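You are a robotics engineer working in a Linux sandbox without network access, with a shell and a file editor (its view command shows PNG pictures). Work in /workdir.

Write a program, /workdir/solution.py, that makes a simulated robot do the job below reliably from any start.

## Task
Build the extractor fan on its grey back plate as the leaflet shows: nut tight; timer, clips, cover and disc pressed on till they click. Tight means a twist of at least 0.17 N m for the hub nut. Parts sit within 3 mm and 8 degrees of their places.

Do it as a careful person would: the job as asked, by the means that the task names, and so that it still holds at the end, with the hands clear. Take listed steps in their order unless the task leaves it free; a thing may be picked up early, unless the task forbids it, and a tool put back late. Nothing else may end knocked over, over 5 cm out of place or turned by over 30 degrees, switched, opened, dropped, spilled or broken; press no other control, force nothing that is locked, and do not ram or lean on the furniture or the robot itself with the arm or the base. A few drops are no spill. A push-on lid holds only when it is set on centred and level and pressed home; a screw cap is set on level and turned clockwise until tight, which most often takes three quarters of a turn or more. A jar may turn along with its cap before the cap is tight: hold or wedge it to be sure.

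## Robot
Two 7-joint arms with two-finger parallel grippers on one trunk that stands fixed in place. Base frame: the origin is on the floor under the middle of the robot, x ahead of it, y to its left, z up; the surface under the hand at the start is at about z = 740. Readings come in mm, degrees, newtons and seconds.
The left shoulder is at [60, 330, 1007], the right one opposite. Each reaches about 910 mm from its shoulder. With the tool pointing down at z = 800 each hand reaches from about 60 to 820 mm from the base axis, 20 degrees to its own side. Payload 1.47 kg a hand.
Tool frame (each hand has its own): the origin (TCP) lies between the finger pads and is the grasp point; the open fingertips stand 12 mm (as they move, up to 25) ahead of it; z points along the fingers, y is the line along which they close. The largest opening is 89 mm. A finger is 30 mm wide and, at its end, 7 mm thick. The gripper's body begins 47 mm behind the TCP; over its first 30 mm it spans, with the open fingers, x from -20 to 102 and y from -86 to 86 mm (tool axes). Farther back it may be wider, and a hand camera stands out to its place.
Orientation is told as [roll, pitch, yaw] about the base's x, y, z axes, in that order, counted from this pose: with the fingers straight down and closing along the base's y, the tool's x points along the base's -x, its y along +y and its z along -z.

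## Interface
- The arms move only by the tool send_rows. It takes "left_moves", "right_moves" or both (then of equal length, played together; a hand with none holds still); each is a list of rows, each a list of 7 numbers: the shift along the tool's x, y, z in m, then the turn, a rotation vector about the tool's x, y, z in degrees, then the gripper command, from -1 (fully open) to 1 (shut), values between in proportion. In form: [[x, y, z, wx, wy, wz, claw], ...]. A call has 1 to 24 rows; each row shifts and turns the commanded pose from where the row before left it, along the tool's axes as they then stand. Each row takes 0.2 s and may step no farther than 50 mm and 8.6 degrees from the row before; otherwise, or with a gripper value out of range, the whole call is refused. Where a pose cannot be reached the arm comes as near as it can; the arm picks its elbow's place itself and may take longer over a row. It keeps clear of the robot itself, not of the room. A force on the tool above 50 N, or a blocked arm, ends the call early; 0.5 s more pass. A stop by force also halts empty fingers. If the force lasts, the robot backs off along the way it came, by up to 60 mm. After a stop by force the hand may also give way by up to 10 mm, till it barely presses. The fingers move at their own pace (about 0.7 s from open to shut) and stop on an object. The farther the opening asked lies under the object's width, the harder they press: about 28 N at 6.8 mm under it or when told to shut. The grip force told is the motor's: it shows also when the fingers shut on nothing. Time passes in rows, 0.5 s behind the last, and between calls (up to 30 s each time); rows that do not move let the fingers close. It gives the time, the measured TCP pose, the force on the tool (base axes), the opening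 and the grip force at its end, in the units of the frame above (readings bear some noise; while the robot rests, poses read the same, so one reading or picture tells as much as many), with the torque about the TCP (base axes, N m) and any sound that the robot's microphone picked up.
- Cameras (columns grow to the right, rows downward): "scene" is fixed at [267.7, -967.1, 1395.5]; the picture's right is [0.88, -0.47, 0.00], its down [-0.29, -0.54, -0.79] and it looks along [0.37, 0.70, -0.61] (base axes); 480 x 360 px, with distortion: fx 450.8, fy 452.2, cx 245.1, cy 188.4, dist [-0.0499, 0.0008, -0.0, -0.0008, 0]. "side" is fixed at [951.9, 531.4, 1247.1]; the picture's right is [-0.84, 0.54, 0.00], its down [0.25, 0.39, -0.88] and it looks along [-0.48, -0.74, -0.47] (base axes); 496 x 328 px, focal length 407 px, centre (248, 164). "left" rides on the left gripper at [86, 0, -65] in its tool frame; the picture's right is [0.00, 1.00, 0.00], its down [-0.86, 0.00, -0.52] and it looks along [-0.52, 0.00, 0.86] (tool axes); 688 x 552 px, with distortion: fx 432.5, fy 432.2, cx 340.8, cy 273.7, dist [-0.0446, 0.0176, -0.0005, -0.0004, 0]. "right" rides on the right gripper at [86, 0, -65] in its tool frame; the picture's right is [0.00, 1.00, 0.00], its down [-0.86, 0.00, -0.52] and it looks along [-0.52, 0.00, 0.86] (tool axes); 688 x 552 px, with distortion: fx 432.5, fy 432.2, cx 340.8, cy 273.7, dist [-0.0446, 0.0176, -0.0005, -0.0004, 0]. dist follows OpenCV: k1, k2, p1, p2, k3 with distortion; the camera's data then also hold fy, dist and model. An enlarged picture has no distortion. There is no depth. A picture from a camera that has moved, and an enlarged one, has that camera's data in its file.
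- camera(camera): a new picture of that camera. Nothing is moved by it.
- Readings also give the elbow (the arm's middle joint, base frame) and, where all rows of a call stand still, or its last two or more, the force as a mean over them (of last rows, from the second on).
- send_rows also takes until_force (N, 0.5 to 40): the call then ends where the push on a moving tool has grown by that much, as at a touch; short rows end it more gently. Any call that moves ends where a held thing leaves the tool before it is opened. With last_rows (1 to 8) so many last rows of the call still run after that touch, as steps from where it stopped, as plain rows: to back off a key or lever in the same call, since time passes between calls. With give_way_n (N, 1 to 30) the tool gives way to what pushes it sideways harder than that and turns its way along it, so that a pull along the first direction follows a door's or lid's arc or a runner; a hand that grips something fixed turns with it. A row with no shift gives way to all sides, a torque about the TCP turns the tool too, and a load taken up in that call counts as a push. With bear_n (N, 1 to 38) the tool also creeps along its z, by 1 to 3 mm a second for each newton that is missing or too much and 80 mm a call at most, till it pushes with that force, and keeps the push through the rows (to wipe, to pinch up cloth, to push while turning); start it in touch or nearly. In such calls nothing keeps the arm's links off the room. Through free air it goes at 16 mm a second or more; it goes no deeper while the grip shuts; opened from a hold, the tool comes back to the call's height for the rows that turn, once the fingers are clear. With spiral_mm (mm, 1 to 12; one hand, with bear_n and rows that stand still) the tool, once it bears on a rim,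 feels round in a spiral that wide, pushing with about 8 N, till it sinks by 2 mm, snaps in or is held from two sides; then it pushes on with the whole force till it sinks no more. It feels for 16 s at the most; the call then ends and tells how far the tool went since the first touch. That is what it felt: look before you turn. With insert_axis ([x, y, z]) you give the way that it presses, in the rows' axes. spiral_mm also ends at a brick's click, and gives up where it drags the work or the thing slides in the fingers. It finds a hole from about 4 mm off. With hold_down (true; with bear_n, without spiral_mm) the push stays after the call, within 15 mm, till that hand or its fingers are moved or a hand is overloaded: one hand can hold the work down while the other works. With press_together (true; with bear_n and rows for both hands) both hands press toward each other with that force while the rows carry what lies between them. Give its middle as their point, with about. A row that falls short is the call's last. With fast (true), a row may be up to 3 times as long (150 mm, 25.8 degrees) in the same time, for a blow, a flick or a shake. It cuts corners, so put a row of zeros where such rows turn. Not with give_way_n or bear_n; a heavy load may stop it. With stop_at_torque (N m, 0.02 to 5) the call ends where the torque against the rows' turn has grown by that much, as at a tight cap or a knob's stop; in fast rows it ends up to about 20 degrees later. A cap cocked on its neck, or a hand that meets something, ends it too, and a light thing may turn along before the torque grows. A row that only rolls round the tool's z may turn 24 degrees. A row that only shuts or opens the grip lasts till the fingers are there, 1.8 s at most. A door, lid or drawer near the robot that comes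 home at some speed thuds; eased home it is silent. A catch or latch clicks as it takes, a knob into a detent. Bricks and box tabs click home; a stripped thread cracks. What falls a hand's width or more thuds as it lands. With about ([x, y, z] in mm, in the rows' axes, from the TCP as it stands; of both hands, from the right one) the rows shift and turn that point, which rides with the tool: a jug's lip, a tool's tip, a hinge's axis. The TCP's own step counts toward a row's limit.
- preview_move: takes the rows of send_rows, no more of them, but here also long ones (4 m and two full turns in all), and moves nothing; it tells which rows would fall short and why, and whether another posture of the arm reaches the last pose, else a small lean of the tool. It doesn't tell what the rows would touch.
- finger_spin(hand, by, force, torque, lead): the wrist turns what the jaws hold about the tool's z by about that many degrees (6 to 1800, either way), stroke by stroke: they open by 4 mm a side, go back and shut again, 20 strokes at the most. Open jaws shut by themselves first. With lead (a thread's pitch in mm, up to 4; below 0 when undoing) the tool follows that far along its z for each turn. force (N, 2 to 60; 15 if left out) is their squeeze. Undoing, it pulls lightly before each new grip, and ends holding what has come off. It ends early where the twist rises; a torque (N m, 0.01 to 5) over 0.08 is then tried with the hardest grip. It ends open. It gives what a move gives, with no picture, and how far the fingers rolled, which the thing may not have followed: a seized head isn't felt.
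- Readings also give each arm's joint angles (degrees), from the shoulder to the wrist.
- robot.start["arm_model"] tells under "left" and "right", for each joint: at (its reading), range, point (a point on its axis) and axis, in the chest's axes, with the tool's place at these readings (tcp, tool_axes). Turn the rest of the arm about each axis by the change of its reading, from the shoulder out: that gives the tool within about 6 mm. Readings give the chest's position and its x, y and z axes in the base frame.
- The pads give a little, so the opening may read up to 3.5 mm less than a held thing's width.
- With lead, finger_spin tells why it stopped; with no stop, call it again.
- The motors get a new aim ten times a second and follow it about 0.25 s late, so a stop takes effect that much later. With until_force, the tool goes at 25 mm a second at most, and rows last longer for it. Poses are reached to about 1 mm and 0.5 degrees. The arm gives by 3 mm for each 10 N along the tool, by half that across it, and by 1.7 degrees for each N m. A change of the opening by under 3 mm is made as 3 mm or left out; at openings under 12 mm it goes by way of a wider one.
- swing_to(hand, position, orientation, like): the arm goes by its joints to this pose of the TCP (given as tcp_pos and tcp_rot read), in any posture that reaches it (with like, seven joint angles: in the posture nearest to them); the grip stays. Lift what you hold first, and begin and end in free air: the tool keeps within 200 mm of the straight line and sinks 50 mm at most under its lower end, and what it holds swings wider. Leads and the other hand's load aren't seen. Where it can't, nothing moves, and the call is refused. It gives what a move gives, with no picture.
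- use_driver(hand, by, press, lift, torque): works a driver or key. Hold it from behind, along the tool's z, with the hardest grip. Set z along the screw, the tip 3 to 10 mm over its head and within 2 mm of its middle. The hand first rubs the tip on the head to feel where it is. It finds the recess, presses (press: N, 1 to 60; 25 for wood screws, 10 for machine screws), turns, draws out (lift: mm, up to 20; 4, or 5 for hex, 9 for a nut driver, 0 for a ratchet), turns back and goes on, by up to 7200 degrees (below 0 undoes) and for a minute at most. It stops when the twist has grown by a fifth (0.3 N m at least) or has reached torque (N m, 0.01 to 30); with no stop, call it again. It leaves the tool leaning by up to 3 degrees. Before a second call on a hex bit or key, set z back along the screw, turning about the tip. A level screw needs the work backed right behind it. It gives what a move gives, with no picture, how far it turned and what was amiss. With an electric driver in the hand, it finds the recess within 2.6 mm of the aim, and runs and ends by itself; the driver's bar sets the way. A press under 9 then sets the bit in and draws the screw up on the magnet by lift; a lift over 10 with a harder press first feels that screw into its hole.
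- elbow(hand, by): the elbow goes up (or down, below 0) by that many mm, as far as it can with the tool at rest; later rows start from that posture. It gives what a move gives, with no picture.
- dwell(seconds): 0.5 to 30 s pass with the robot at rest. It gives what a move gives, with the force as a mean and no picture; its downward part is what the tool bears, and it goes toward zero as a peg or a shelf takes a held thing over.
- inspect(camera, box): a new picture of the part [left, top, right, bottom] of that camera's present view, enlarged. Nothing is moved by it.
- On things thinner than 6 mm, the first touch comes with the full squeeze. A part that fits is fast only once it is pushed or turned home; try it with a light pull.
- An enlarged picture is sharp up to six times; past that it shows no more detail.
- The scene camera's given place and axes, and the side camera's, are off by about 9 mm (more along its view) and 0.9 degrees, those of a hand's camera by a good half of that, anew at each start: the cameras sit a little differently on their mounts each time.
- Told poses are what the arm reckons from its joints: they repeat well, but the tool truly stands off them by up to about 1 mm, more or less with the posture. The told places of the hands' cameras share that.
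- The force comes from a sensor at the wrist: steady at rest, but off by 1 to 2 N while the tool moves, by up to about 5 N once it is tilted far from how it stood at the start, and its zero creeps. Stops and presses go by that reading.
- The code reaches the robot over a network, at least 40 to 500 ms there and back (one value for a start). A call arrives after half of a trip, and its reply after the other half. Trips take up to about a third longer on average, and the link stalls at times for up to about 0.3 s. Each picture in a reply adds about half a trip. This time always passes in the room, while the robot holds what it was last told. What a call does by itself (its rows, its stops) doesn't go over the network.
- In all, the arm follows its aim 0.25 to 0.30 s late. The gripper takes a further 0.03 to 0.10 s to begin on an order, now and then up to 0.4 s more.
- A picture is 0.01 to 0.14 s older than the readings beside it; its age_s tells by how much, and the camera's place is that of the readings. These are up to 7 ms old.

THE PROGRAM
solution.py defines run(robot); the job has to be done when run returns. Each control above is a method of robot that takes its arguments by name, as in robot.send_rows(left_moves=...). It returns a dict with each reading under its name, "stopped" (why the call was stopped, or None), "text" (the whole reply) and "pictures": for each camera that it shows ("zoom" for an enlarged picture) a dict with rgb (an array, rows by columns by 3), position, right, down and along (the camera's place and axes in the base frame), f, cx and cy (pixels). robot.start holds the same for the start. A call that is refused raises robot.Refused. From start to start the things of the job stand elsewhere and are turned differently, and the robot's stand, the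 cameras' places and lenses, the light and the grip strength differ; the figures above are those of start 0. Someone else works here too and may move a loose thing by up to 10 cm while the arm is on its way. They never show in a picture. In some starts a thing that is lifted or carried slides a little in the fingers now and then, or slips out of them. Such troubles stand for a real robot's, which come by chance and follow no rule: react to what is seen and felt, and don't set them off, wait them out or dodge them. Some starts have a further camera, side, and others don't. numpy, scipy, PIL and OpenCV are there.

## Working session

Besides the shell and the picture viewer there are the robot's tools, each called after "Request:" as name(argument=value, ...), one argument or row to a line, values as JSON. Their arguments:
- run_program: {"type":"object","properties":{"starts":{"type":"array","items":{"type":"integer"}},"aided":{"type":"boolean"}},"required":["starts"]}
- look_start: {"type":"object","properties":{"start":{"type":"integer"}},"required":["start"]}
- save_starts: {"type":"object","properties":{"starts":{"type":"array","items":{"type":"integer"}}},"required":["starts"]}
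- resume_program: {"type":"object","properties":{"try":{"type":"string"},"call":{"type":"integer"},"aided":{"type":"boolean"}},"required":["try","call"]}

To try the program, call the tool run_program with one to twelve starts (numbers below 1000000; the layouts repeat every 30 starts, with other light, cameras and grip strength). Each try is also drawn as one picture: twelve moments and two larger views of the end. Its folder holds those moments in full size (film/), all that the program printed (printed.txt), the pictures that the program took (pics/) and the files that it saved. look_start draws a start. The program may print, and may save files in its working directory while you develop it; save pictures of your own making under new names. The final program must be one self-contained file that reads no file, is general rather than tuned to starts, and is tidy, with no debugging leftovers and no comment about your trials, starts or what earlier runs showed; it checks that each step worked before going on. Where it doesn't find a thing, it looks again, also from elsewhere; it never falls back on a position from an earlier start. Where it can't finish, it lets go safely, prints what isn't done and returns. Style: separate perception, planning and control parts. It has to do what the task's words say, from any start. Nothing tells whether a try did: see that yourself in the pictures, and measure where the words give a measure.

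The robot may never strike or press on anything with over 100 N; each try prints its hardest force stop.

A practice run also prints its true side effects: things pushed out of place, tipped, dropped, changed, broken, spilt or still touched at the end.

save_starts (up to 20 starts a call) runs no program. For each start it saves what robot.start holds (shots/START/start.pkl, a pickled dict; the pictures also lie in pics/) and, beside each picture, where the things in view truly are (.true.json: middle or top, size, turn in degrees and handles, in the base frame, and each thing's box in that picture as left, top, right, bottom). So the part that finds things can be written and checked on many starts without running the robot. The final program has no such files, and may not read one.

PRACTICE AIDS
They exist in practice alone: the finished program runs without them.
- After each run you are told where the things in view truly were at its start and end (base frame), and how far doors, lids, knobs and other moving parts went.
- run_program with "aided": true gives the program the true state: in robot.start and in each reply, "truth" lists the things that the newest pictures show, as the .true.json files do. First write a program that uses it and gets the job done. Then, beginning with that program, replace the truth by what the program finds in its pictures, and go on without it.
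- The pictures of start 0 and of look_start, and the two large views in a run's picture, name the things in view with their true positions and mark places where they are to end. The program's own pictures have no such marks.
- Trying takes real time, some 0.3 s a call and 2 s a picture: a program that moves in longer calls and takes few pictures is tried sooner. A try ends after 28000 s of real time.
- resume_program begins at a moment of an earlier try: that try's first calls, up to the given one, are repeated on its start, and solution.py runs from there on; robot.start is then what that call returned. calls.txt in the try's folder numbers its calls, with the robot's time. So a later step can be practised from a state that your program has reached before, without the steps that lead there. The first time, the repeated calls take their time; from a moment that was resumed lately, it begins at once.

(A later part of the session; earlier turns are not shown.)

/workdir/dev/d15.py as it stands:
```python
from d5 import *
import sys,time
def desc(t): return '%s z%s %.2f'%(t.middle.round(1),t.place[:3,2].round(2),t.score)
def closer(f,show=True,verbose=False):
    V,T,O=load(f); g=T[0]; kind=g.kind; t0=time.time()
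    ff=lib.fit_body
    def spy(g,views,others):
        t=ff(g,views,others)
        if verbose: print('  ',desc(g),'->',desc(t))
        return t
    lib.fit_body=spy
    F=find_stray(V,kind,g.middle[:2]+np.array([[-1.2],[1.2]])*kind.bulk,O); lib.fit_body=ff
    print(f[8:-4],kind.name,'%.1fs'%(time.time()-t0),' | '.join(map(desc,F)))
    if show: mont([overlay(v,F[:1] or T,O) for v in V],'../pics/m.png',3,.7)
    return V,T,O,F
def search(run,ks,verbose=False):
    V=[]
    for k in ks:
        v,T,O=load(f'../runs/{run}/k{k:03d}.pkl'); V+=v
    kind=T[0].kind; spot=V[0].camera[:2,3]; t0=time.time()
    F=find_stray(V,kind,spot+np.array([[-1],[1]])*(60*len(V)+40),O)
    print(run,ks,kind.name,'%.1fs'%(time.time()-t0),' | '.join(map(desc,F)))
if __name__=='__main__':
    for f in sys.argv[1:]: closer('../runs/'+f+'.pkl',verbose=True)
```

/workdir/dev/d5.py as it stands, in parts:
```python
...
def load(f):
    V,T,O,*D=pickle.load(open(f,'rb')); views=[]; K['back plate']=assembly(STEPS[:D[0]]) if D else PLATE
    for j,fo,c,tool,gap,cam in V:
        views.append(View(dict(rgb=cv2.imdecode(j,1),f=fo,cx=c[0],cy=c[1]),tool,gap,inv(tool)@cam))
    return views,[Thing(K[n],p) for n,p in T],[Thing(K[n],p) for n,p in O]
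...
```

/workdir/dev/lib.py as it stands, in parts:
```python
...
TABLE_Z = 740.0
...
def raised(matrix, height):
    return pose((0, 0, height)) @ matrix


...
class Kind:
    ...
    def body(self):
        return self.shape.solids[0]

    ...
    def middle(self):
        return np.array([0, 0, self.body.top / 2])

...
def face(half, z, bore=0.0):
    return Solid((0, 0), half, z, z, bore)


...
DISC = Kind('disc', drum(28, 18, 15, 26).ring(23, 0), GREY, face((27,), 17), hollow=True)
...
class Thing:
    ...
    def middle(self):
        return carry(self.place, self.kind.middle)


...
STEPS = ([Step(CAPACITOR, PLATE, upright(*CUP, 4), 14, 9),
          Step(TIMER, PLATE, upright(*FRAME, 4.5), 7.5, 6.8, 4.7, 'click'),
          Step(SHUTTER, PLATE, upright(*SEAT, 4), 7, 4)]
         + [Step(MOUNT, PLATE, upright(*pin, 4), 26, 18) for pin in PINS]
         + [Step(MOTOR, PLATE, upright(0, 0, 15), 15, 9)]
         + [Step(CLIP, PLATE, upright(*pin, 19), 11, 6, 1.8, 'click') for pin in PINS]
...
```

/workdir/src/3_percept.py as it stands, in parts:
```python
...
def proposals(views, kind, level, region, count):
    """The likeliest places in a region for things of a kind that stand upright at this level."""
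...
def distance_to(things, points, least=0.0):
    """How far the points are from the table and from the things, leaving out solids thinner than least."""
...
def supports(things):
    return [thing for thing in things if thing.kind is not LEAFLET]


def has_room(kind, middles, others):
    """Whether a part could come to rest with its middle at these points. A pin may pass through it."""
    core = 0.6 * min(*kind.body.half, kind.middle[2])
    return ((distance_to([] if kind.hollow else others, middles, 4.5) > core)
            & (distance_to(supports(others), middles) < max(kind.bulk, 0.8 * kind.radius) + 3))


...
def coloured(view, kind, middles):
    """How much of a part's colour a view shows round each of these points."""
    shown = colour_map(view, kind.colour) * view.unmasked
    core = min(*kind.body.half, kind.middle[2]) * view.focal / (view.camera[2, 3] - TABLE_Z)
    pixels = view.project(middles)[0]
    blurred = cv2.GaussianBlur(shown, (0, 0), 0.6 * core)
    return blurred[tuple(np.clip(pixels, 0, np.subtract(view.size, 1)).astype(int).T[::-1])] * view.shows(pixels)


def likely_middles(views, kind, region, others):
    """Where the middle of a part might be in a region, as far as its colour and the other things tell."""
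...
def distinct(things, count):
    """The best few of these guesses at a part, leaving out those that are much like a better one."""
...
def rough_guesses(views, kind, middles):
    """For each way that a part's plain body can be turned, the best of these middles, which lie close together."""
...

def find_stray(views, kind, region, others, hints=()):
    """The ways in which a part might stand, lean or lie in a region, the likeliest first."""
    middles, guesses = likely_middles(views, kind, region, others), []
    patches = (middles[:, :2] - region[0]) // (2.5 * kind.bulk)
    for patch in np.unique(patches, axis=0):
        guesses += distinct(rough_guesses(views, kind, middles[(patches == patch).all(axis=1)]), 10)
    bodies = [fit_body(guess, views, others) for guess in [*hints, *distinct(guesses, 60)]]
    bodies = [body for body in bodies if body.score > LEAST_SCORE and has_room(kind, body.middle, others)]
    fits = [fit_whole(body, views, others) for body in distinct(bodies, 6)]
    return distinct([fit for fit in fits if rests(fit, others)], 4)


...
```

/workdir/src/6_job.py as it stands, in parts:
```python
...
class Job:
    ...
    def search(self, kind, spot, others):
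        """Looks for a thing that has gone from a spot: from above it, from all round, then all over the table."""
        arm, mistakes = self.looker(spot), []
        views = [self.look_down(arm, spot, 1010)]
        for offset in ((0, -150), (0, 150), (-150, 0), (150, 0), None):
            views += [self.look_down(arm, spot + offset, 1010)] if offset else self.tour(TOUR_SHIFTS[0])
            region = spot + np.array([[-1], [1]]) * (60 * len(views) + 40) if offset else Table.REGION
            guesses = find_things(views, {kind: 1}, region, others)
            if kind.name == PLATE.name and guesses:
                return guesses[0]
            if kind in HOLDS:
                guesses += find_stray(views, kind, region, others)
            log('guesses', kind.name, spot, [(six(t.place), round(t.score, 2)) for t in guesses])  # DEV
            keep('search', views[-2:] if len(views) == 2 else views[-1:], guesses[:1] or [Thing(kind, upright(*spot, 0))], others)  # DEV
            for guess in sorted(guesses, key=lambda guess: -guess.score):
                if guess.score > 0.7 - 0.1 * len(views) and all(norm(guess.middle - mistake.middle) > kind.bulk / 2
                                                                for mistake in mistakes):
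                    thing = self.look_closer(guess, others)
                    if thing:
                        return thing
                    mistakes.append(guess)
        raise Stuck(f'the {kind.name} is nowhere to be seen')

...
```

```bash
cd /workdir/dev && grep -n "level" ../src/3_percept.py | head -20; cat > d31.py <<'P'
from d15 import *
V,T,O=load('../runs/058_start41/k129.pkl')
W=[o for o in O if 'plate' in o.kind.name][0]; seat=raised(W.place@STEPS[-1].seat,2); g=Thing(DISC,seat)
region=seat[:2,3]+np.array([[-1],[1]])*160
M=likely_middles(V,DISC,region,O); patches=(M[:,:2]-region[0])//(2.5*DISC.bulk)
p=(g.middle[:2]-region[0])//(2.5*DISC.bulk)
G=list(rough_guesses(V,DISC,M[(patches==p).all(axis=1)])); print('up',desc(G[0]),'down',desc(G[-1]))
for x in distinct(G,12): print(desc(x))
P
python3 d31.py
```

```text
70:        """The homography from a level plane, in steps from a corner, to the picture."""
228:    """The edges and a colour in a level plane, as a mean over all views that show each spot."""
255:    distances = kind.face.level_distance(spots @ turn)
259:    level = (abs(kind.shape.points[:, 2] - kind.face.top) < 5.5) & (kind.shape.tangents[:, 2] == 0)
260:    columns, rows = (np.round(kind.shape.points[level, :2] @ turn.T / step).astype(int) + reach).T
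261:    np.add.at(template[..., :2], (rows, columns), -doubled(kind.shape.tangents[level, :2] @ turn.T) / level.sum())
265:def proposals(views, kind, level, region, count):
266:    """The likeliest places in a region for things of a kind that stand upright at this level."""
270:    plane = top_view(views, kind.colour, level + kind.face.top, region, step)
286:        places.append(upright(*(region[0] + step * np.array([column, row])), level, best_yaws[row, column]))
294:    spots = spots[(kind.face.level_distance(spots) < -1) & (norm(spots - kind.face.at, axis=1) >= kind.face.bore)]
342:def find_things(views, wanted, region, known, level=TABLE_Z):
349:                      for place in proposals(views, kind, level, region, number + 3)]
572:                gap = solid.level_distance(local) - kind.radius
up [ 499.  -200.5  826.2] z[0. 0. 1.] 0.26 down [ 499.  -200.5  826.2] z[ 0. -0. -1.] 0.25
[ 527.9 -194.7  791.4] z[-0.97  0.   -0.26] 0.30
[ 551.1 -217.9  837.8] z[ 1. -0.  0.] 0.29
[ 551.1 -194.7  791.4] z[ 0.93  0.25 -0.26] 0.28
[ 551.1 -194.7  791.4] z[-0.84  0.19 -0.5 ] 0.28
[ 493.2 -194.7  803. ] z[ 0.2  -0.16  0.97] 0.27
[ 499.  -200.5  826.2] z[0. 0. 1.] 0.26
[ 551.1 -217.9  826.2] z[-0.86 -0.06 -0.5 ] 0.26
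[ 487.4 -194.7  803. ] z[-0.68  0.19 -0.71] 0.25
[ 551.1 -217.9  814.6] z[ 0.93 -0.25 -0.26] 0.25
[ 499.  -194.7  803. ] z[-0.43 -0.25  0.87] 0.25
[ 493.2 -200.5  826.2] z[ 0.68  0.19 -0.71] 0.24
[ 493.2 -200.5  826.2] z[-0.43  0.25 -0.87] 0.24
```

```bash
cd /workdir && sed -n 265,300p src/3_percept.py && python3 - <<'P'
import sys; sys.path.insert(0,'dev'); from ed import *
sub('3_percept.py',
('def find_things(views, wanted, region, known, level=TABLE_Z):','def find_things(views, wanted, region, known):'),
('proposals(views, kind, level, region, number + 3)]','proposals(views, kind, TABLE_Z, region, number + 3)]'),
('''    core = 0.6 * min(*kind.body.half, kind.middle[2])
    return ((distance_to([] if kind.hollow else others, middles, 4.5) > core)
''','''    core = min(*kind.body.half, kind.middle[2])
    return ((distance_to(others, middles, 4.5) > (-0.9 if kind.hollow else 0.6) * core)
            & (middles[..., 2] > TABLE_Z + 0.6 * core)
'''),
('''def find_stray(views, kind, region, others, hints=()):''','''def perched(views, kind, region, others):
    """Guesses at a part that lies flat on one of the large things, where its colour may not stand out."""
    tops = [other.place[2, 3] + other.kind.face.top for other in supports(others) if other.kind.size > 60]
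    return [Thing(kind, place) for top in tops for place in proposals(views, kind, top, region, 3)]


def find_stray(views, kind, region, others, hints):'''))
sub('6_job.py',('guesses += find_stray(views, kind, region, others)','guesses += find_stray(views, kind, region, others, perched(views, kind, region, others))'))
P
./build.sh; cd dev; cat > d32.py <<'P'
from d15 import *
for f in sys.argv[1:]:
    V,T,O=load('../runs/'+f+'.pkl'); kind=T[0].kind; spot=V[0].camera[:2,3]; region=spot+np.array([[-1],[1]])*160
    t0=time.time(); H=perched(V,kind,region,O); print(f,kind.name,[h.middle.round() for h in H],round(time.time()-t0,1))
    F=find_stray(V,kind,region,O,H); print('   ',round(time.time()-t0,1),[desc(f) for f in F])
P
python3 d32.py 058_start41/k129 058_start52/k123
```

```text
def proposals(views, kind, level, region, count):
    """The likeliest places in a region for things of a kind that stand upright at this level."""
    step = 2.5 if kind.size > 60 else 1.5 if kind.size > 14 else 1.0
    margin = 1.3 * kind.size
    region = np.add(region, [[-margin], [margin]])
    plane = top_view(views, kind.colour, level + kind.face.top, region, step)
    yaws = kind.yaws(np.degrees(2.2 * step / kind.size)) if len(kind.face.half) == 2 else [0.0]
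    if kind is LEAFLET:
        yaws = np.arange(-120, -60, 1.5)
    scores, best_yaws = np.full(plane.shape[:2], -9.0), np.zeros(plane.shape[:2])
    for yaw in yaws:
        template = face_template(kind, yaw, step)
        score = sum(cv2.filter2D(plane[..., k], -1, template[..., k], borderType=cv2.BORDER_CONSTANT)
                    for k in range(3))
        best_yaws[score > scores] = yaw
        scores = np.maximum(scores, score)
    border = int(margin / step)
    scores = np.pad(scores[border:-border, border:-border], border, constant_values=-9)
    places = []
    while len(places) < count and scores.max() > 0.25:
        row, column = np.unravel_index(scores.argmax(), scores.shape)
        places.append(upright(*(region[0] + step * np.array([column, row])), level, best_yaws[row, column]))
        cv2.circle(scores, (int(column), int(row)), int(min(kind.size + 6, 40) / step), -9, -1)
    return places


def face_colour(view, kind, place, others=()):
    """How well the picture has the kind's colour where its face would be; None if that is out of sight."""
    spots = grid(*[(kind.size, kind.size / 5)] * 2) + kind.face.at
    spots = spots[(kind.face.level_distance(spots) < -1) & (norm(spots - kind.face.at, axis=1) >= kind.face.bore)]
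    points = carry(place, np.c_[spots, np.full(len(spots), kind.face.top)])
    pixels = view.project(points)[0]
    pixels = pixels[view.shows(pixels) & ~view.hidden(points, others)]
    if len(pixels) < 0.3 * len(points):
        return None
    return likeness(sample(view.tints, pixels[:, None]), kind.colour).mean()
058_start41/k129 disc [array([ 496., -249.,  837.]), array([ 444., -181.,  837.]), array([ 552., -181.,  837.])] 0.1
    25.4 ['[ 497.  -249.3  840.3] z[-0.  0.  1.] 0.59']
058_start52/k123 disc [array([ 288., -156.,  838.]), array([ 394., -138.,  838.]), array([ 288., -264.,  838.])] 0.1
    27.7 ['[ 393.8 -137.4  839.3] z[ 0.01 -0.    1.  ] 0.67', '[ 445.7 -161.9  869.9] z[-0.64 -0.25  0.73] 0.34', '[ 456.1 -109.9  856.5] z[-0.94  0.33 -0.02] 0.28']
```

```bash
cd /workdir && ls && cat final.sh build.sh && wc -l src/*.py && ./final.sh && wc -l solution.py && grep -n "DEV" solution.py | head
```

```text
build.sh
dev
drops.sh
final.sh
mont.py
pics
rdrop.sh
rec.sh
resume.sh
runs
shots
show.sh
sl.sh
sm.sh
solution.py
src
src_024
src_035
src_044
src_046
src_052
start0
tr.py
#!/bin/sh
# final.sh: the clean solution.py
cd /workdir; python3 - <<'P'
import glob,re
s=''.join(open(f).read().rstrip('\n')+'\n\n\n' for f in sorted(glob.glob('src/[0-8]*.py')))
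s=s.replace("        if not load_state(self):  # DEV\n            self.survey()\n","        self.survey()\n")
s=''.join(l for l in s.splitlines(True) if not l.rstrip().endswith('# DEV'))
s=re.sub(r'\n{4,}','\n\n\n',s).rstrip('\n')+'\n'
assert 'DEV' not in s
open('solution.py','w').write(s)
for i,l in enumerate(s.split('\n')):
    if len(l)>120: print('long',i+1,len(l))
P
python3 -c "import solution" && wc -l solution.py
#!/bin/sh
cd /workdir; cat src/[0-9]*.py > ${1:-dev/lib.py}
   229 src/1_geometry.py
   213 src/2_shapes.py
   581 src/3_percept.py
   371 src/4_plan.py
   195 src/5_control.py
   465 src/6_job.py
    59 src/9_dev.py
  2113 total
2019 solution.py
2019 solution.py
```

```bash
cd /workdir && cat src/6_job.py
```

```text
# ======================================================================================
# The job
# ======================================================================================

SURVEY_SPOTS = {'left': ((580, 0), (290, 0), (290, 300), (580, 300)),
                'right': ((580, -230), (290, -230), (290, -540), (580, -540))}
SURVEY_HEIGHT = 1085
TOUR_SHIFTS = ((0, 0, 0), (60, 70, -20), (-30, -70, -20))
CAMERA_LEAN = 31         # with the hand pitched by this much its camera looks straight down
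STROKE = 120             # the wrist turns the nut this far to either side of the middle of its range
ATTEMPTS = 8


class Job:
    def __init__(self, robot):
        self.arms = {side: Arm(robot, side) for side in SHOULDERS}
        self.things = []       # all that stands on the table or is in a hand
        self.work = None       # the plate, with what has been fitted on it
        self.done = []
        self.table = self.builder = None

    def others(self, *things):
        return [other for other in self.things if other not in things]

    # ---- moving about ----

    def travel(self, arm, target):
        for other in self.arms.values():
            if other is not arm or arm.wound and not arm.load:
                self.rest(other)
        self.go_over(arm, target)

    def go_over(self, arm, target):
        points = hand_points(round(max(arm.gap, arm.opening)))
        if arm.load:
            points = np.vstack([points, carry(arm.grip, arm.load.kind.shape.hull)])
        stopped = arm.follow(plan_route(arm.side, arm.tool, target, points, self.others(arm.load)))
        if stopped or norm(arm.tool[:3, 3] - target[:3, 3]) > 12:
            raise Trouble(f'the {arm.side} hand did not get there: {stopped}')

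    def rest(self, arm):
        target = tool_pose(REST_SPOTS[arm.side], (0, 0, 180))
        if norm(arm.tool[:3, 3] - target[:3, 3]) > 30:
            self.go_over(arm, target)
        if arm.wound:
            self.unwind(arm)

    def unwind(self, arm):
        """Swings a resting arm into its usual posture. A wrist that has flipped over is stretched out for that."""
        spot = REST_SPOTS[arm.side]
        try:
            arm.swing(spot)
        except Trouble:
            self.go_over(arm, tool_pose(np.add(spot, (150, 0, 20)), (0, 60, 180)))
            arm.swing(np.add(spot, (150, 0, 20)).tolist(), 60)
            self.go_over(arm, tool_pose(spot, (0, 0, 180)))

    # ---- looking ----

    def look_from(self, arm, position, bearing):
        """A view straight down, with the hand as near to a position as it gets."""
        arm.set_gap(OPEN_GAP)
        with suppress(Trouble):
            self.travel(arm, tool_pose(position, (0, CAMERA_LEAN, bearing + 180)))
        if not arm.calibrated:
            arm.calibrate()
        return arm.look()

    def tour(self, shift):
        """Views of the whole table, from both hands."""
        views = []
        for side, arm in self.arms.items():
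            views += [self.look_from(arm, np.add((*spot, SURVEY_HEIGHT), shift), 0) for spot in SURVEY_SPOTS[side]]
        return views

    def survey(self):
        """Finds all things, going round again from other spots as long as one is missing."""
        for side in ('right', 'left'):
            with suppress(Trouble):
                self.arms[side].swing(REST_SPOTS[side])
        wanted = {kind: kind.count for kind in KINDS}
        for shift in TOUR_SHIFTS:
            views = self.tour(shift)
            self.table = self.table or Table(views)
            for thing in find_things(views, wanted, Table.REGION, self.things):
                log('found', thing.kind.name, six(thing.place), thing.score)  # DEV
                self.things.append(thing)
                wanted[thing.kind] -= 1
            keep('survey', views, self.things, [])  # DEV
            wanted = {kind: count for kind, count in wanted.items() if count}
            if not wanted:
                break
        if PLATE in wanted:
            raise Stuck('the back plate is nowhere to be seen')
        self.work = next(thing for thing in self.things if thing.kind is PLATE)
        self.builder = self.arms[min(SHOULDERS, key=lambda side: norm(self.work.place[:3, 3] - SHOULDERS[side]))]

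    def looker(self, spot):
        """The arm to look at a spot with: the builder, unless the spot lies well over on the other's side."""
        nearest = min(SHOULDERS, key=lambda side: norm(spot - SHOULDERS[side][:2]) - 60 * (side == self.builder.side))
        return self.arms[nearest]

    def look_down(self, arm, spot, height, points=None):
        """A view from straight above a spot. If points are given, it is enlarged to them."""
        offset = np.array(spot) - SHOULDERS[arm.side][:2]
        bearing = azimuth(arm.side, np.array(spot))
        position = SHOULDERS[arm.side][:2] + np.clip(norm(offset) - 40, 260, 560) * heading(bearing)
        view = self.look_from(arm, (max(position[0], 280), position[1], height), bearing)
        return view if points is None else arm.close_up(view, points)

    def look_closer(self, guess, others):
        """How a part lies, from enlarged views of its ends and from above; None if it isn't there after all."""
        kind, middle = guess.kind, guess.middle
        along = heading(np.degrees(np.arctan2(*guess.place[1::-1, 2])) if 30 < lean_of(guess.place) < 150 else 90)
        around = middle + grid(*[(1, 1)] * 3) * (max(kind.bulk, kind.radius) + 8)
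        arm, height = self.looker(middle[:2]), max(980, middle[2] + 1.8 * kind.bulk)
        views = [self.look_down(arm, middle[:2] + offset * along, height, around) for offset in (-130, 0, 130)]
        found = find_stray(views, kind, middle[:2] + np.array([[-1.2], [1.2]]) * kind.bulk, others, [guess])
        log('closer', kind.name, [(six(t.place), lean_of(t.place).round(), round(t.score, 2)) for t in found])  # DEV
        keep('closer', views, found[:1] or [guess], others)  # DEV
        return found[0] if found and found[0].score > 0.5 else None

    def search(self, kind, spot, others):
        """Looks for a thing that has gone from a spot: from above it, from all round, then all over the table."""
        arm, mistakes = self.looker(spot), []
        views = [self.look_down(arm, spot, 1010)]
        for offset in ((0, -150), (0, 150), (-150, 0), (150, 0), None):
            views += [self.look_down(arm, spot + offset, 1010)] if offset else self.tour(TOUR_SHIFTS[0])
            region = spot + np.array([[-1], [1]]) * (60 * len(views) + 40) if offset else Table.REGION
            guesses = find_things(views, {kind: 1}, region, others)
            if kind.name == PLATE.name and guesses:
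                return guesses[0]
            if kind in HOLDS:
                guesses += find_stray(views, kind, region, others, perched(views, kind, region, others))
            log('guesses', kind.name, spot, [(six(t.place), round(t.score, 2)) for t in guesses])  # DEV
            keep('search', views[-2:] if len(views) == 2 else views[-1:], guesses[:1] or [Thing(kind, upright(*spot, 0))], others)  # DEV
            for guess in sorted(guesses, key=lambda guess: -guess.score):
                if guess.score > 0.7 - 0.1 * len(views) and all(norm(guess.middle - mistake.middle) > kind.bulk / 2
                                                                for mistake in mistakes):
                    thing = self.look_closer(guess, others)
                    if thing:
                        return thing
                    mistakes.append(guess)
        raise Stuck(f'the {kind.name} is nowhere to be seen')

    def relocate(self, thing, views):
        """Updates the place of a thing that stands on the table from new views. Gives how far it has moved."""
        others = self.others(thing)
        seen = refit(thing, views, others, 7)
        log('refit', thing.kind.name, six(inv(thing.place) @ seen.place), seen.score)  # DEV
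        keep('refit', views, [seen], others)  # DEV
        if seen.score < (0.4 if thing.kind.size > 60 else 0.55):
            found = find_things(views[:1], {thing.kind: 1}, thing.place[:2, 3] + [[-130], [130]], others)
            if not found or thing is not self.work and apart(found[0].place, thing.place) < 10:
                thing.lost, thing.awry = True, thing is not self.work
                raise Trouble(f'the {thing.kind.name} does not stand where it stood')
            seen = refit(found[0], views[:1], others, 1)
            log('moved', thing.kind.name, six(seen.place), seen.score)  # DEV
        moved = apart(thing.place, seen.place) + abs(yaw_of(inv(thing.place) @ seen.place))
        thing.place = seen.place
        return moved

    # ---- taking and leaving ----

    def pick(self, thing, grasp):
        arm = self.approach(thing, thing.place, grasp)
        view = arm.look()
        views = [view, arm.close_up(view, carry(thing.place, thing.kind.shape.points))]
        if self.relocate(thing, views) > 8:
            raise Trouble(f'the {thing.kind.name} has been moved')
        self.seize(thing, thing.place, grasp)

    def approach(self, thing, place, grasp):
        arm = self.arms[grasp.side]
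        arm.set_gap(grasp.width + grasp.spare)
        with trying(thing, arm.side, place @ grasp.grip):
            self.travel(arm, raised(place @ grasp.grip, LOOK_HEIGHT))
        return arm

    def seize(self, thing, place, grasp):
        """Takes hold of a thing and lifts it a little, making sure that nothing else comes along."""
        arm, hold, target = self.arms[grasp.side], HOLDS[thing.kind], place @ grasp.grip
        arm.settle(raised(target, thing.kind.face.top - hold.tips + 18), 1.0)
        arm.go(target, 5, until_force=8)
        log('at grasp', six(inv(target) @ arm.tool))  # DEV
        if norm(arm.tool[:3, 3] - target[:3, 3]) > 4:
            arm.go(raised(target, LOOK_HEIGHT))
            thing.failures.append((arm.side, target))
            raise Trouble(f'the fingers met something on the way to the {thing.kind.name}')
        arm.width, empty = grasp.width, arm.force[2]
        arm.move_fingers(grasp.width - hold.nip if hold.nip else 0)
        if not arm.holding:
            self.release(arm, grasp.spare)
            raise Trouble(f'the fingers missed the {thing.kind.name}')
        arm.load, arm.grip, arm.origin = thing, inv(arm.tool) @ place, place
        arm.grip[1, 3] -= carry(arm.grip, thing.kind.middle)[1]
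        arm.go(raised(arm.tool, 25), 10)
        if empty - arm.force[2] > hold.weight + 1.4:
            arm.go(target, 5, until_force=6)
            self.release(arm, grasp.spare)
            thing.lost, thing.place = True, upright(*thing.middle, yaw_of(thing.place))
            thing.failures.append((arm.side, target))
            raise Trouble(f'something hangs on the {thing.kind.name}')

    def release(self, arm, spare=RELEASE_GAP):
        arm.load = None
        arm.move_fingers(arm.width + spare)
        arm.go(raised(arm.tool, LOOK_HEIGHT), 15)

    def put_down(self, arm, place):
        thing = arm.load
        self.travel(arm, raised(place, 20) @ inv(arm.grip))
        arm.go(raised(place, -30) @ inv(arm.grip), 4, until_force=4)
        self.release(arm)
        thing.place = upright(*thing.place[:2, 3], TABLE_Z, yaw_of(thing.place))

    def take(self, step):
        """Picks up a part for a step, by way of a handier spot if need be. Gives the grasp."""
        if not any(thing.kind is step.kind for thing in self.things):
            self.things.append(Thing(step.kind, self.work.place, lost=True))
            self.recover()
        thing = min((thing for thing in self.things if thing.kind is step.kind),
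                    key=lambda thing: apart(thing.place, self.work.place))
        seat = self.work.place @ step.seat
        for _ in range(3):
            grasp = plan_grasp(self.builder.side, thing, seat, self.things)
            if grasp:
                if step.kind is COVER:
                    self.measure_plate(step, grasp)
                log('grasp', thing.kind.name, grasp.cost, six(inv(grasp.grip)), grasp.turn)  # DEV
                self.pick(thing, grasp)
                return grasp
            fetch, spot = plan_fetch(thing, self.builder.side, seat, self.things, self.table)
            if fetch:
                log('fetch', fetch.side, six(thing.place @ fetch.grip), 180 - lean_of(fetch.grip), six(spot))  # DEV
                self.pick(thing, fetch)
                self.put_down(self.arms[fetch.side], spot @ upright(0, 0, 0, fetch.turn))
            else:
                thing.failures.clear()
                self.rescue(thing, self.search(thing.kind, thing.place[:2, 3], self.others(thing)))
                self.recover()
        raise Trouble(f'no hand can take the {thing.kind.name}')

    # ---- fitting ----

    def guided(self, step, views):
        """The plate's pose as the step's own base shows it."""
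        self.relocate(self.work, views)
        place, support = fit_edges(base_of(step), self.work.place, views, (0.8, 0.8, 0.3, 0, 0, 0.4), (0.9, 0.6, 0.4),
                                   self.others(self.work))
        log('guide', six(inv(self.work.place) @ place), support)  # DEV
        return place if support > 0.35 else self.work.place

    def measure_plate(self, step, grasp):
        """The cover will hide the plate, so the plate is looked at beforehand, from about the same posture."""
        tool = self.work.place @ step.seat @ upright(0, 0, 0, grasp.turn) @ grasp.grip
        self.builder.set_gap(OPEN_GAP)
        self.travel(self.builder, tool @ pose((30, 0, -55)))
        view = self.builder.look()
        self.work.place = self.guided(step, [view])

    def line_up(self, arm, step, turn):
        """Brings the held part over its seat and looks at both. Gives the seat."""
        thing, offset = arm.load, step.seat @ upright(0, 0, 0, turn)
        self.travel(arm, raised(self.work.place @ offset, step.entry + 17) @ inv(arm.grip))
        view = arm.look()
        soles = carry(thing.place, thing.kind.shape.soles)
        views = [view, arm.close_up(view, np.vstack([soles, soles + (0, 0, thing.kind.face.top), soles - (0, 0, 25)]))]
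        held = refit_held(thing, views)
        log('held', thing.kind.name, six(inv(arm.tool) @ held.place @ inv(arm.grip)), held.score)  # DEV
        keep('held', views, [held], [])  # DEV
        if held.score < 0.42:
            raise Trouble(f'the {thing.kind.name} sits askew in the fingers')
        arm.grip, thing.place = inv(arm.tool) @ held.place, held.place
        return (self.work.place if step.kind is COVER else self.guided(step, views)) @ offset

    def lower(self, arm, step, seat):
        """Lowers the held part onto its pin or into its rim, till it bears on something."""
        thing, arm.clicked = arm.load, False
        guided = thing.kind.shape.soles if thing.kind.period else [(0, 0, 0)]
        arm.settle(raised(seat, step.entry + 3) @ inv(arm.grip), 0.55, carry(arm.grip, guided))
        log('over seat', six(inv(seat) @ thing.place))  # DEV
        for force in (5, 8, 13):
            arm.go(raised(seat, step.rest - 4) @ inv(arm.grip), 3, until_force=force)
            log('down', six(inv(seat) @ thing.place))  # DEV
            height = thing.place[2, 3] - seat[2, 3]
            if height < min(step.caught, step.rest + 2):
                break
        if height > step.caught:
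            raise Trouble(f'the {thing.kind.name} does not go into its place')

    def push_home(self, step):
        """Pushes on a part with the fingertips. Gives how high they found it to stand over its seat."""
        arm, target = self.builder, plan_push(self.builder.side, step, self.work.place)
        arm.set_gap(HOLDS[step.kind].straddle)
        arm.follow(plan_route(arm.side, arm.tool, raised(target, step.entry + 6), hand_points(20), []))
        arm.settle(raised(target, step.entry + 4), 1.0)
        touched = arm.go(raised(target, -5), 3, until_force=4)
        height = (arm.press(step.entry + 3) if touched else arm.tool[2, 3]) - target[2, 3]
        log('pushed', height, arm.clicked)  # DEV
        arm.go(raised(target, LOOK_HEIGHT), 15)
        return height

    def seated(self, step):
        """Whether a picture shows the part on its seat."""
        view = self.builder.look()
        self.relocate(self.work, [view])
        seat, around = self.work.place @ step.seat, [Thing(assembly(steps_before(step)), self.work.place)]
        seen = refit(Thing(step.kind, seat), [view], around, 1)
        log('seated', six(inv(seat) @ seen.place), seen.score)  # DEV
        keep('seated', [view], [seen], [])  # DEV
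        if seen.score < 0.45:
            seen = self.look_closer(Thing(step.kind, seat), around + self.others(self.work))
        return seen is not None and norm(seen.place[:3, 3] - seat[:3, 3]) < 2.5 and lean_of(seen.place) < 6

    def screw_down(self, arm, step):
        """Runs the nut down its thread, stroke by stroke, and tightens it. Gives whether it is tight.

        The fingers hold better on its flats than on its corners, so each new twist grips it at another angle.
        """
        level, turned, full = arm.aim[2, 3], 0.0, step.rest / PITCH * 360
        arm.load, twists, idle = None, [], arm.twist
        for _ in range(18):
            before = arm.roll
            if twists and twists[-1] > TIGHT / 2:
                seated = True
            else:
                arm.go(raised(arm.aim, -1.5), straining=True)
                seated = arm.turn(STROKE - before, 24 if turned < full - 500 else 8, stop_at_torque=0.08)
                turned += arm.roll - before
            log("stroke", _, turned)  # DEV
            if seated and arm.roll < STROKE - 30:
                twists.append(arm.twist_home(idle + 1.4 * TIGHT) - idle)
                log('twists', twists)  # DEV
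                if len(twists) > 1 and (max(twists) > 1.3 * TIGHT or len(twists) > 3 and max(twists) > TIGHT):
                    return True
            arm.move_fingers(arm.width + RELEASE_GAP)
            arm.turn((-10 * len(twists) if twists and twists[-1] > TIGHT / 2 else -STROKE) - arm.roll)
            arm.go(raised(arm.aim, level + 0.5 - min(turned, full) / 360 * PITCH - arm.aim[2, 3]))
            idle = arm.twist
            arm.move_fingers(0)
        return False

    def fit(self, step, grasp):
        arm, thing = self.builder, self.builder.load
        with trying(thing, arm.side, self.work.place @ step.seat @ upright(0, 0, 0, grasp.turn) @ grasp.grip):
            seat = self.line_up(arm, step, grasp.turn)
            save_state(self, 'over' + step.kind.name)  # DEV
            self.lower(arm, step, seat)
        tight = step.fixing != 'screw' or self.screw_down(arm, step)
        self.release(arm)
        for _ in range(3):
            if step.fixing != 'click' or arm.clicked or self.push_home(step) < -3:
                break
        if not tight:
            raise Stuck(f'the {thing.kind.name} does not get tight')
        if step.fixing == 'click' and not arm.clicked:
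            thing.lost = True
            raise Trouble(f'the {thing.kind.name} does not click')
        self.things.remove(thing)
        self.note(self.done + [step])
        if not self.seated(step):
            self.note(steps_before(step))
            self.things.append(thing)
            thing.lost = True
            raise Trouble(f'the {thing.kind.name} is not on its seat')

    def note(self, done):
        self.done, self.work.kind = done, assembly(done)

    # ---- the whole ----

    def put_back(self, arm):
        if arm.load:
            self.put_down(arm, arm.origin)

    def recover(self):
        """Gets the hands empty and the things' places known again."""
        for arm in self.arms.values():
            self.put_back(arm)
        for thing, _ in itertools.product(self.things, range(4)):
            if thing.lost:
                self.retrieve(thing)
        if any(thing.lost for thing in self.things):
            raise Trouble('a part does not come to stand')

    def retrieve(self, thing):
        """Finds a lost thing. Unless it stands well on the table, it is stood there, to be looked at again."""
        if thing.kind.size < 60:
            self.relocate(self.work, [self.look_down(self.builder, self.work.place[:2, 3], 1010)])
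        stray = self.search(thing.kind, thing.place[:2, 3], self.others(thing))
        awry, thing.awry = thing.awry and apart(stray.place, thing.place) < 10, False
        if not awry and lean_of(stray.place) < 7 and abs(stray.place[2, 3] - TABLE_Z) < 3:
            thing.place, thing.lost = upright(*stray.middle[:2], TABLE_Z, yaw_of(stray.place)), False
        else:
            self.rescue(thing, stray)

    def rescue(self, thing, stray):
        """Takes a thing from where it was found, however it lies or is hemmed in, and stands it on a free spot."""
        thing.place, stray.failures = upright(*stray.middle, yaw_of(stray.place)), thing.failures
        thing.lost = True
        grasp, landing = plan_rescue(stray, self.builder.side, self.others(thing), self.table)
        if 'NUDGE' in globals() and not thing.failures: grasp = None  # DEV
        if not grasp:
            return self.nudge(thing, stray)
        log('rescue', grasp.side, grasp.cost, grasp.width, grasp.spare, six(stray.place @ grasp.grip), 'to', six(landing), lean_of(landing), 180 - lean_of(landing @ grasp.grip))  # DEV
        arm = self.approach(thing, stray.place, grasp)
        self.seize(thing, stray.place, grasp)
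        self.put_down(arm, landing @ grasp.grip @ arm.grip)

    def nudge(self, thing, stray):
        """Pushes a stray part aside, to where the fingers may get round it."""
        side, start, end = plan_nudge(stray, self.others(thing), self.table)
        if not side:
            raise Trouble(f'no hand can get at the {thing.kind.name}')
        log('nudge', side, six(start), six(end))  # DEV
        arm = self.arms[side]
        thing.failures.append((side, start))
        arm.set_gap(0)
        self.travel(arm, raised(start, LOOK_HEIGHT))
        arm.settle(raised(start, 2 * thing.kind.bulk), 1.0)
        if not arm.go(start, 5, until_force=5):
            arm.go(end, 5, until_force=4)
            thing.place = pose(arm.tool[:3, 3] - start[:3, 3]) @ thing.place
        arm.go(raised(arm.tool, LOOK_HEIGHT), 15)

    def build(self):
        if not load_state(self):  # DEV
            self.survey()
        if 'experiment' in globals(): return experiment(self)  # DEV
        attempts = 0
        while len(self.done) < len(STEPS):
            step = STEPS[len(self.done)]
            try:
                self.recover()
                log('=====', step.kind.name)  # DEV
                save_state(self, len(self.done))  # DEV
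                self.fit(step, self.take(step))
                attempts = 0
            except Trouble as trouble:
                log('TROUBLE', trouble)  # DEV
                attempts += 1
                if attempts == ATTEMPTS:
                    raise Stuck(trouble) from trouble

    def withdraw(self):
        """Puts back what is still held and takes the hands away."""
        for action, arm in itertools.product((self.put_back, self.rest), self.arms.values()):
            try:
                action(arm)
            except Trouble as trouble:
                print(f'While leaving off: {trouble}.')


def run(robot):
    robot = Counted(robot)  # DEV
    job = Job(robot)
    try:
        job.build()
    except (Trouble, Stuck) as reason:
        print(f'Stopped: {reason}.')
        print('Not done:', ', '.join(step.kind.name for step in STEPS[len(job.done):]))
    job.withdraw()
```

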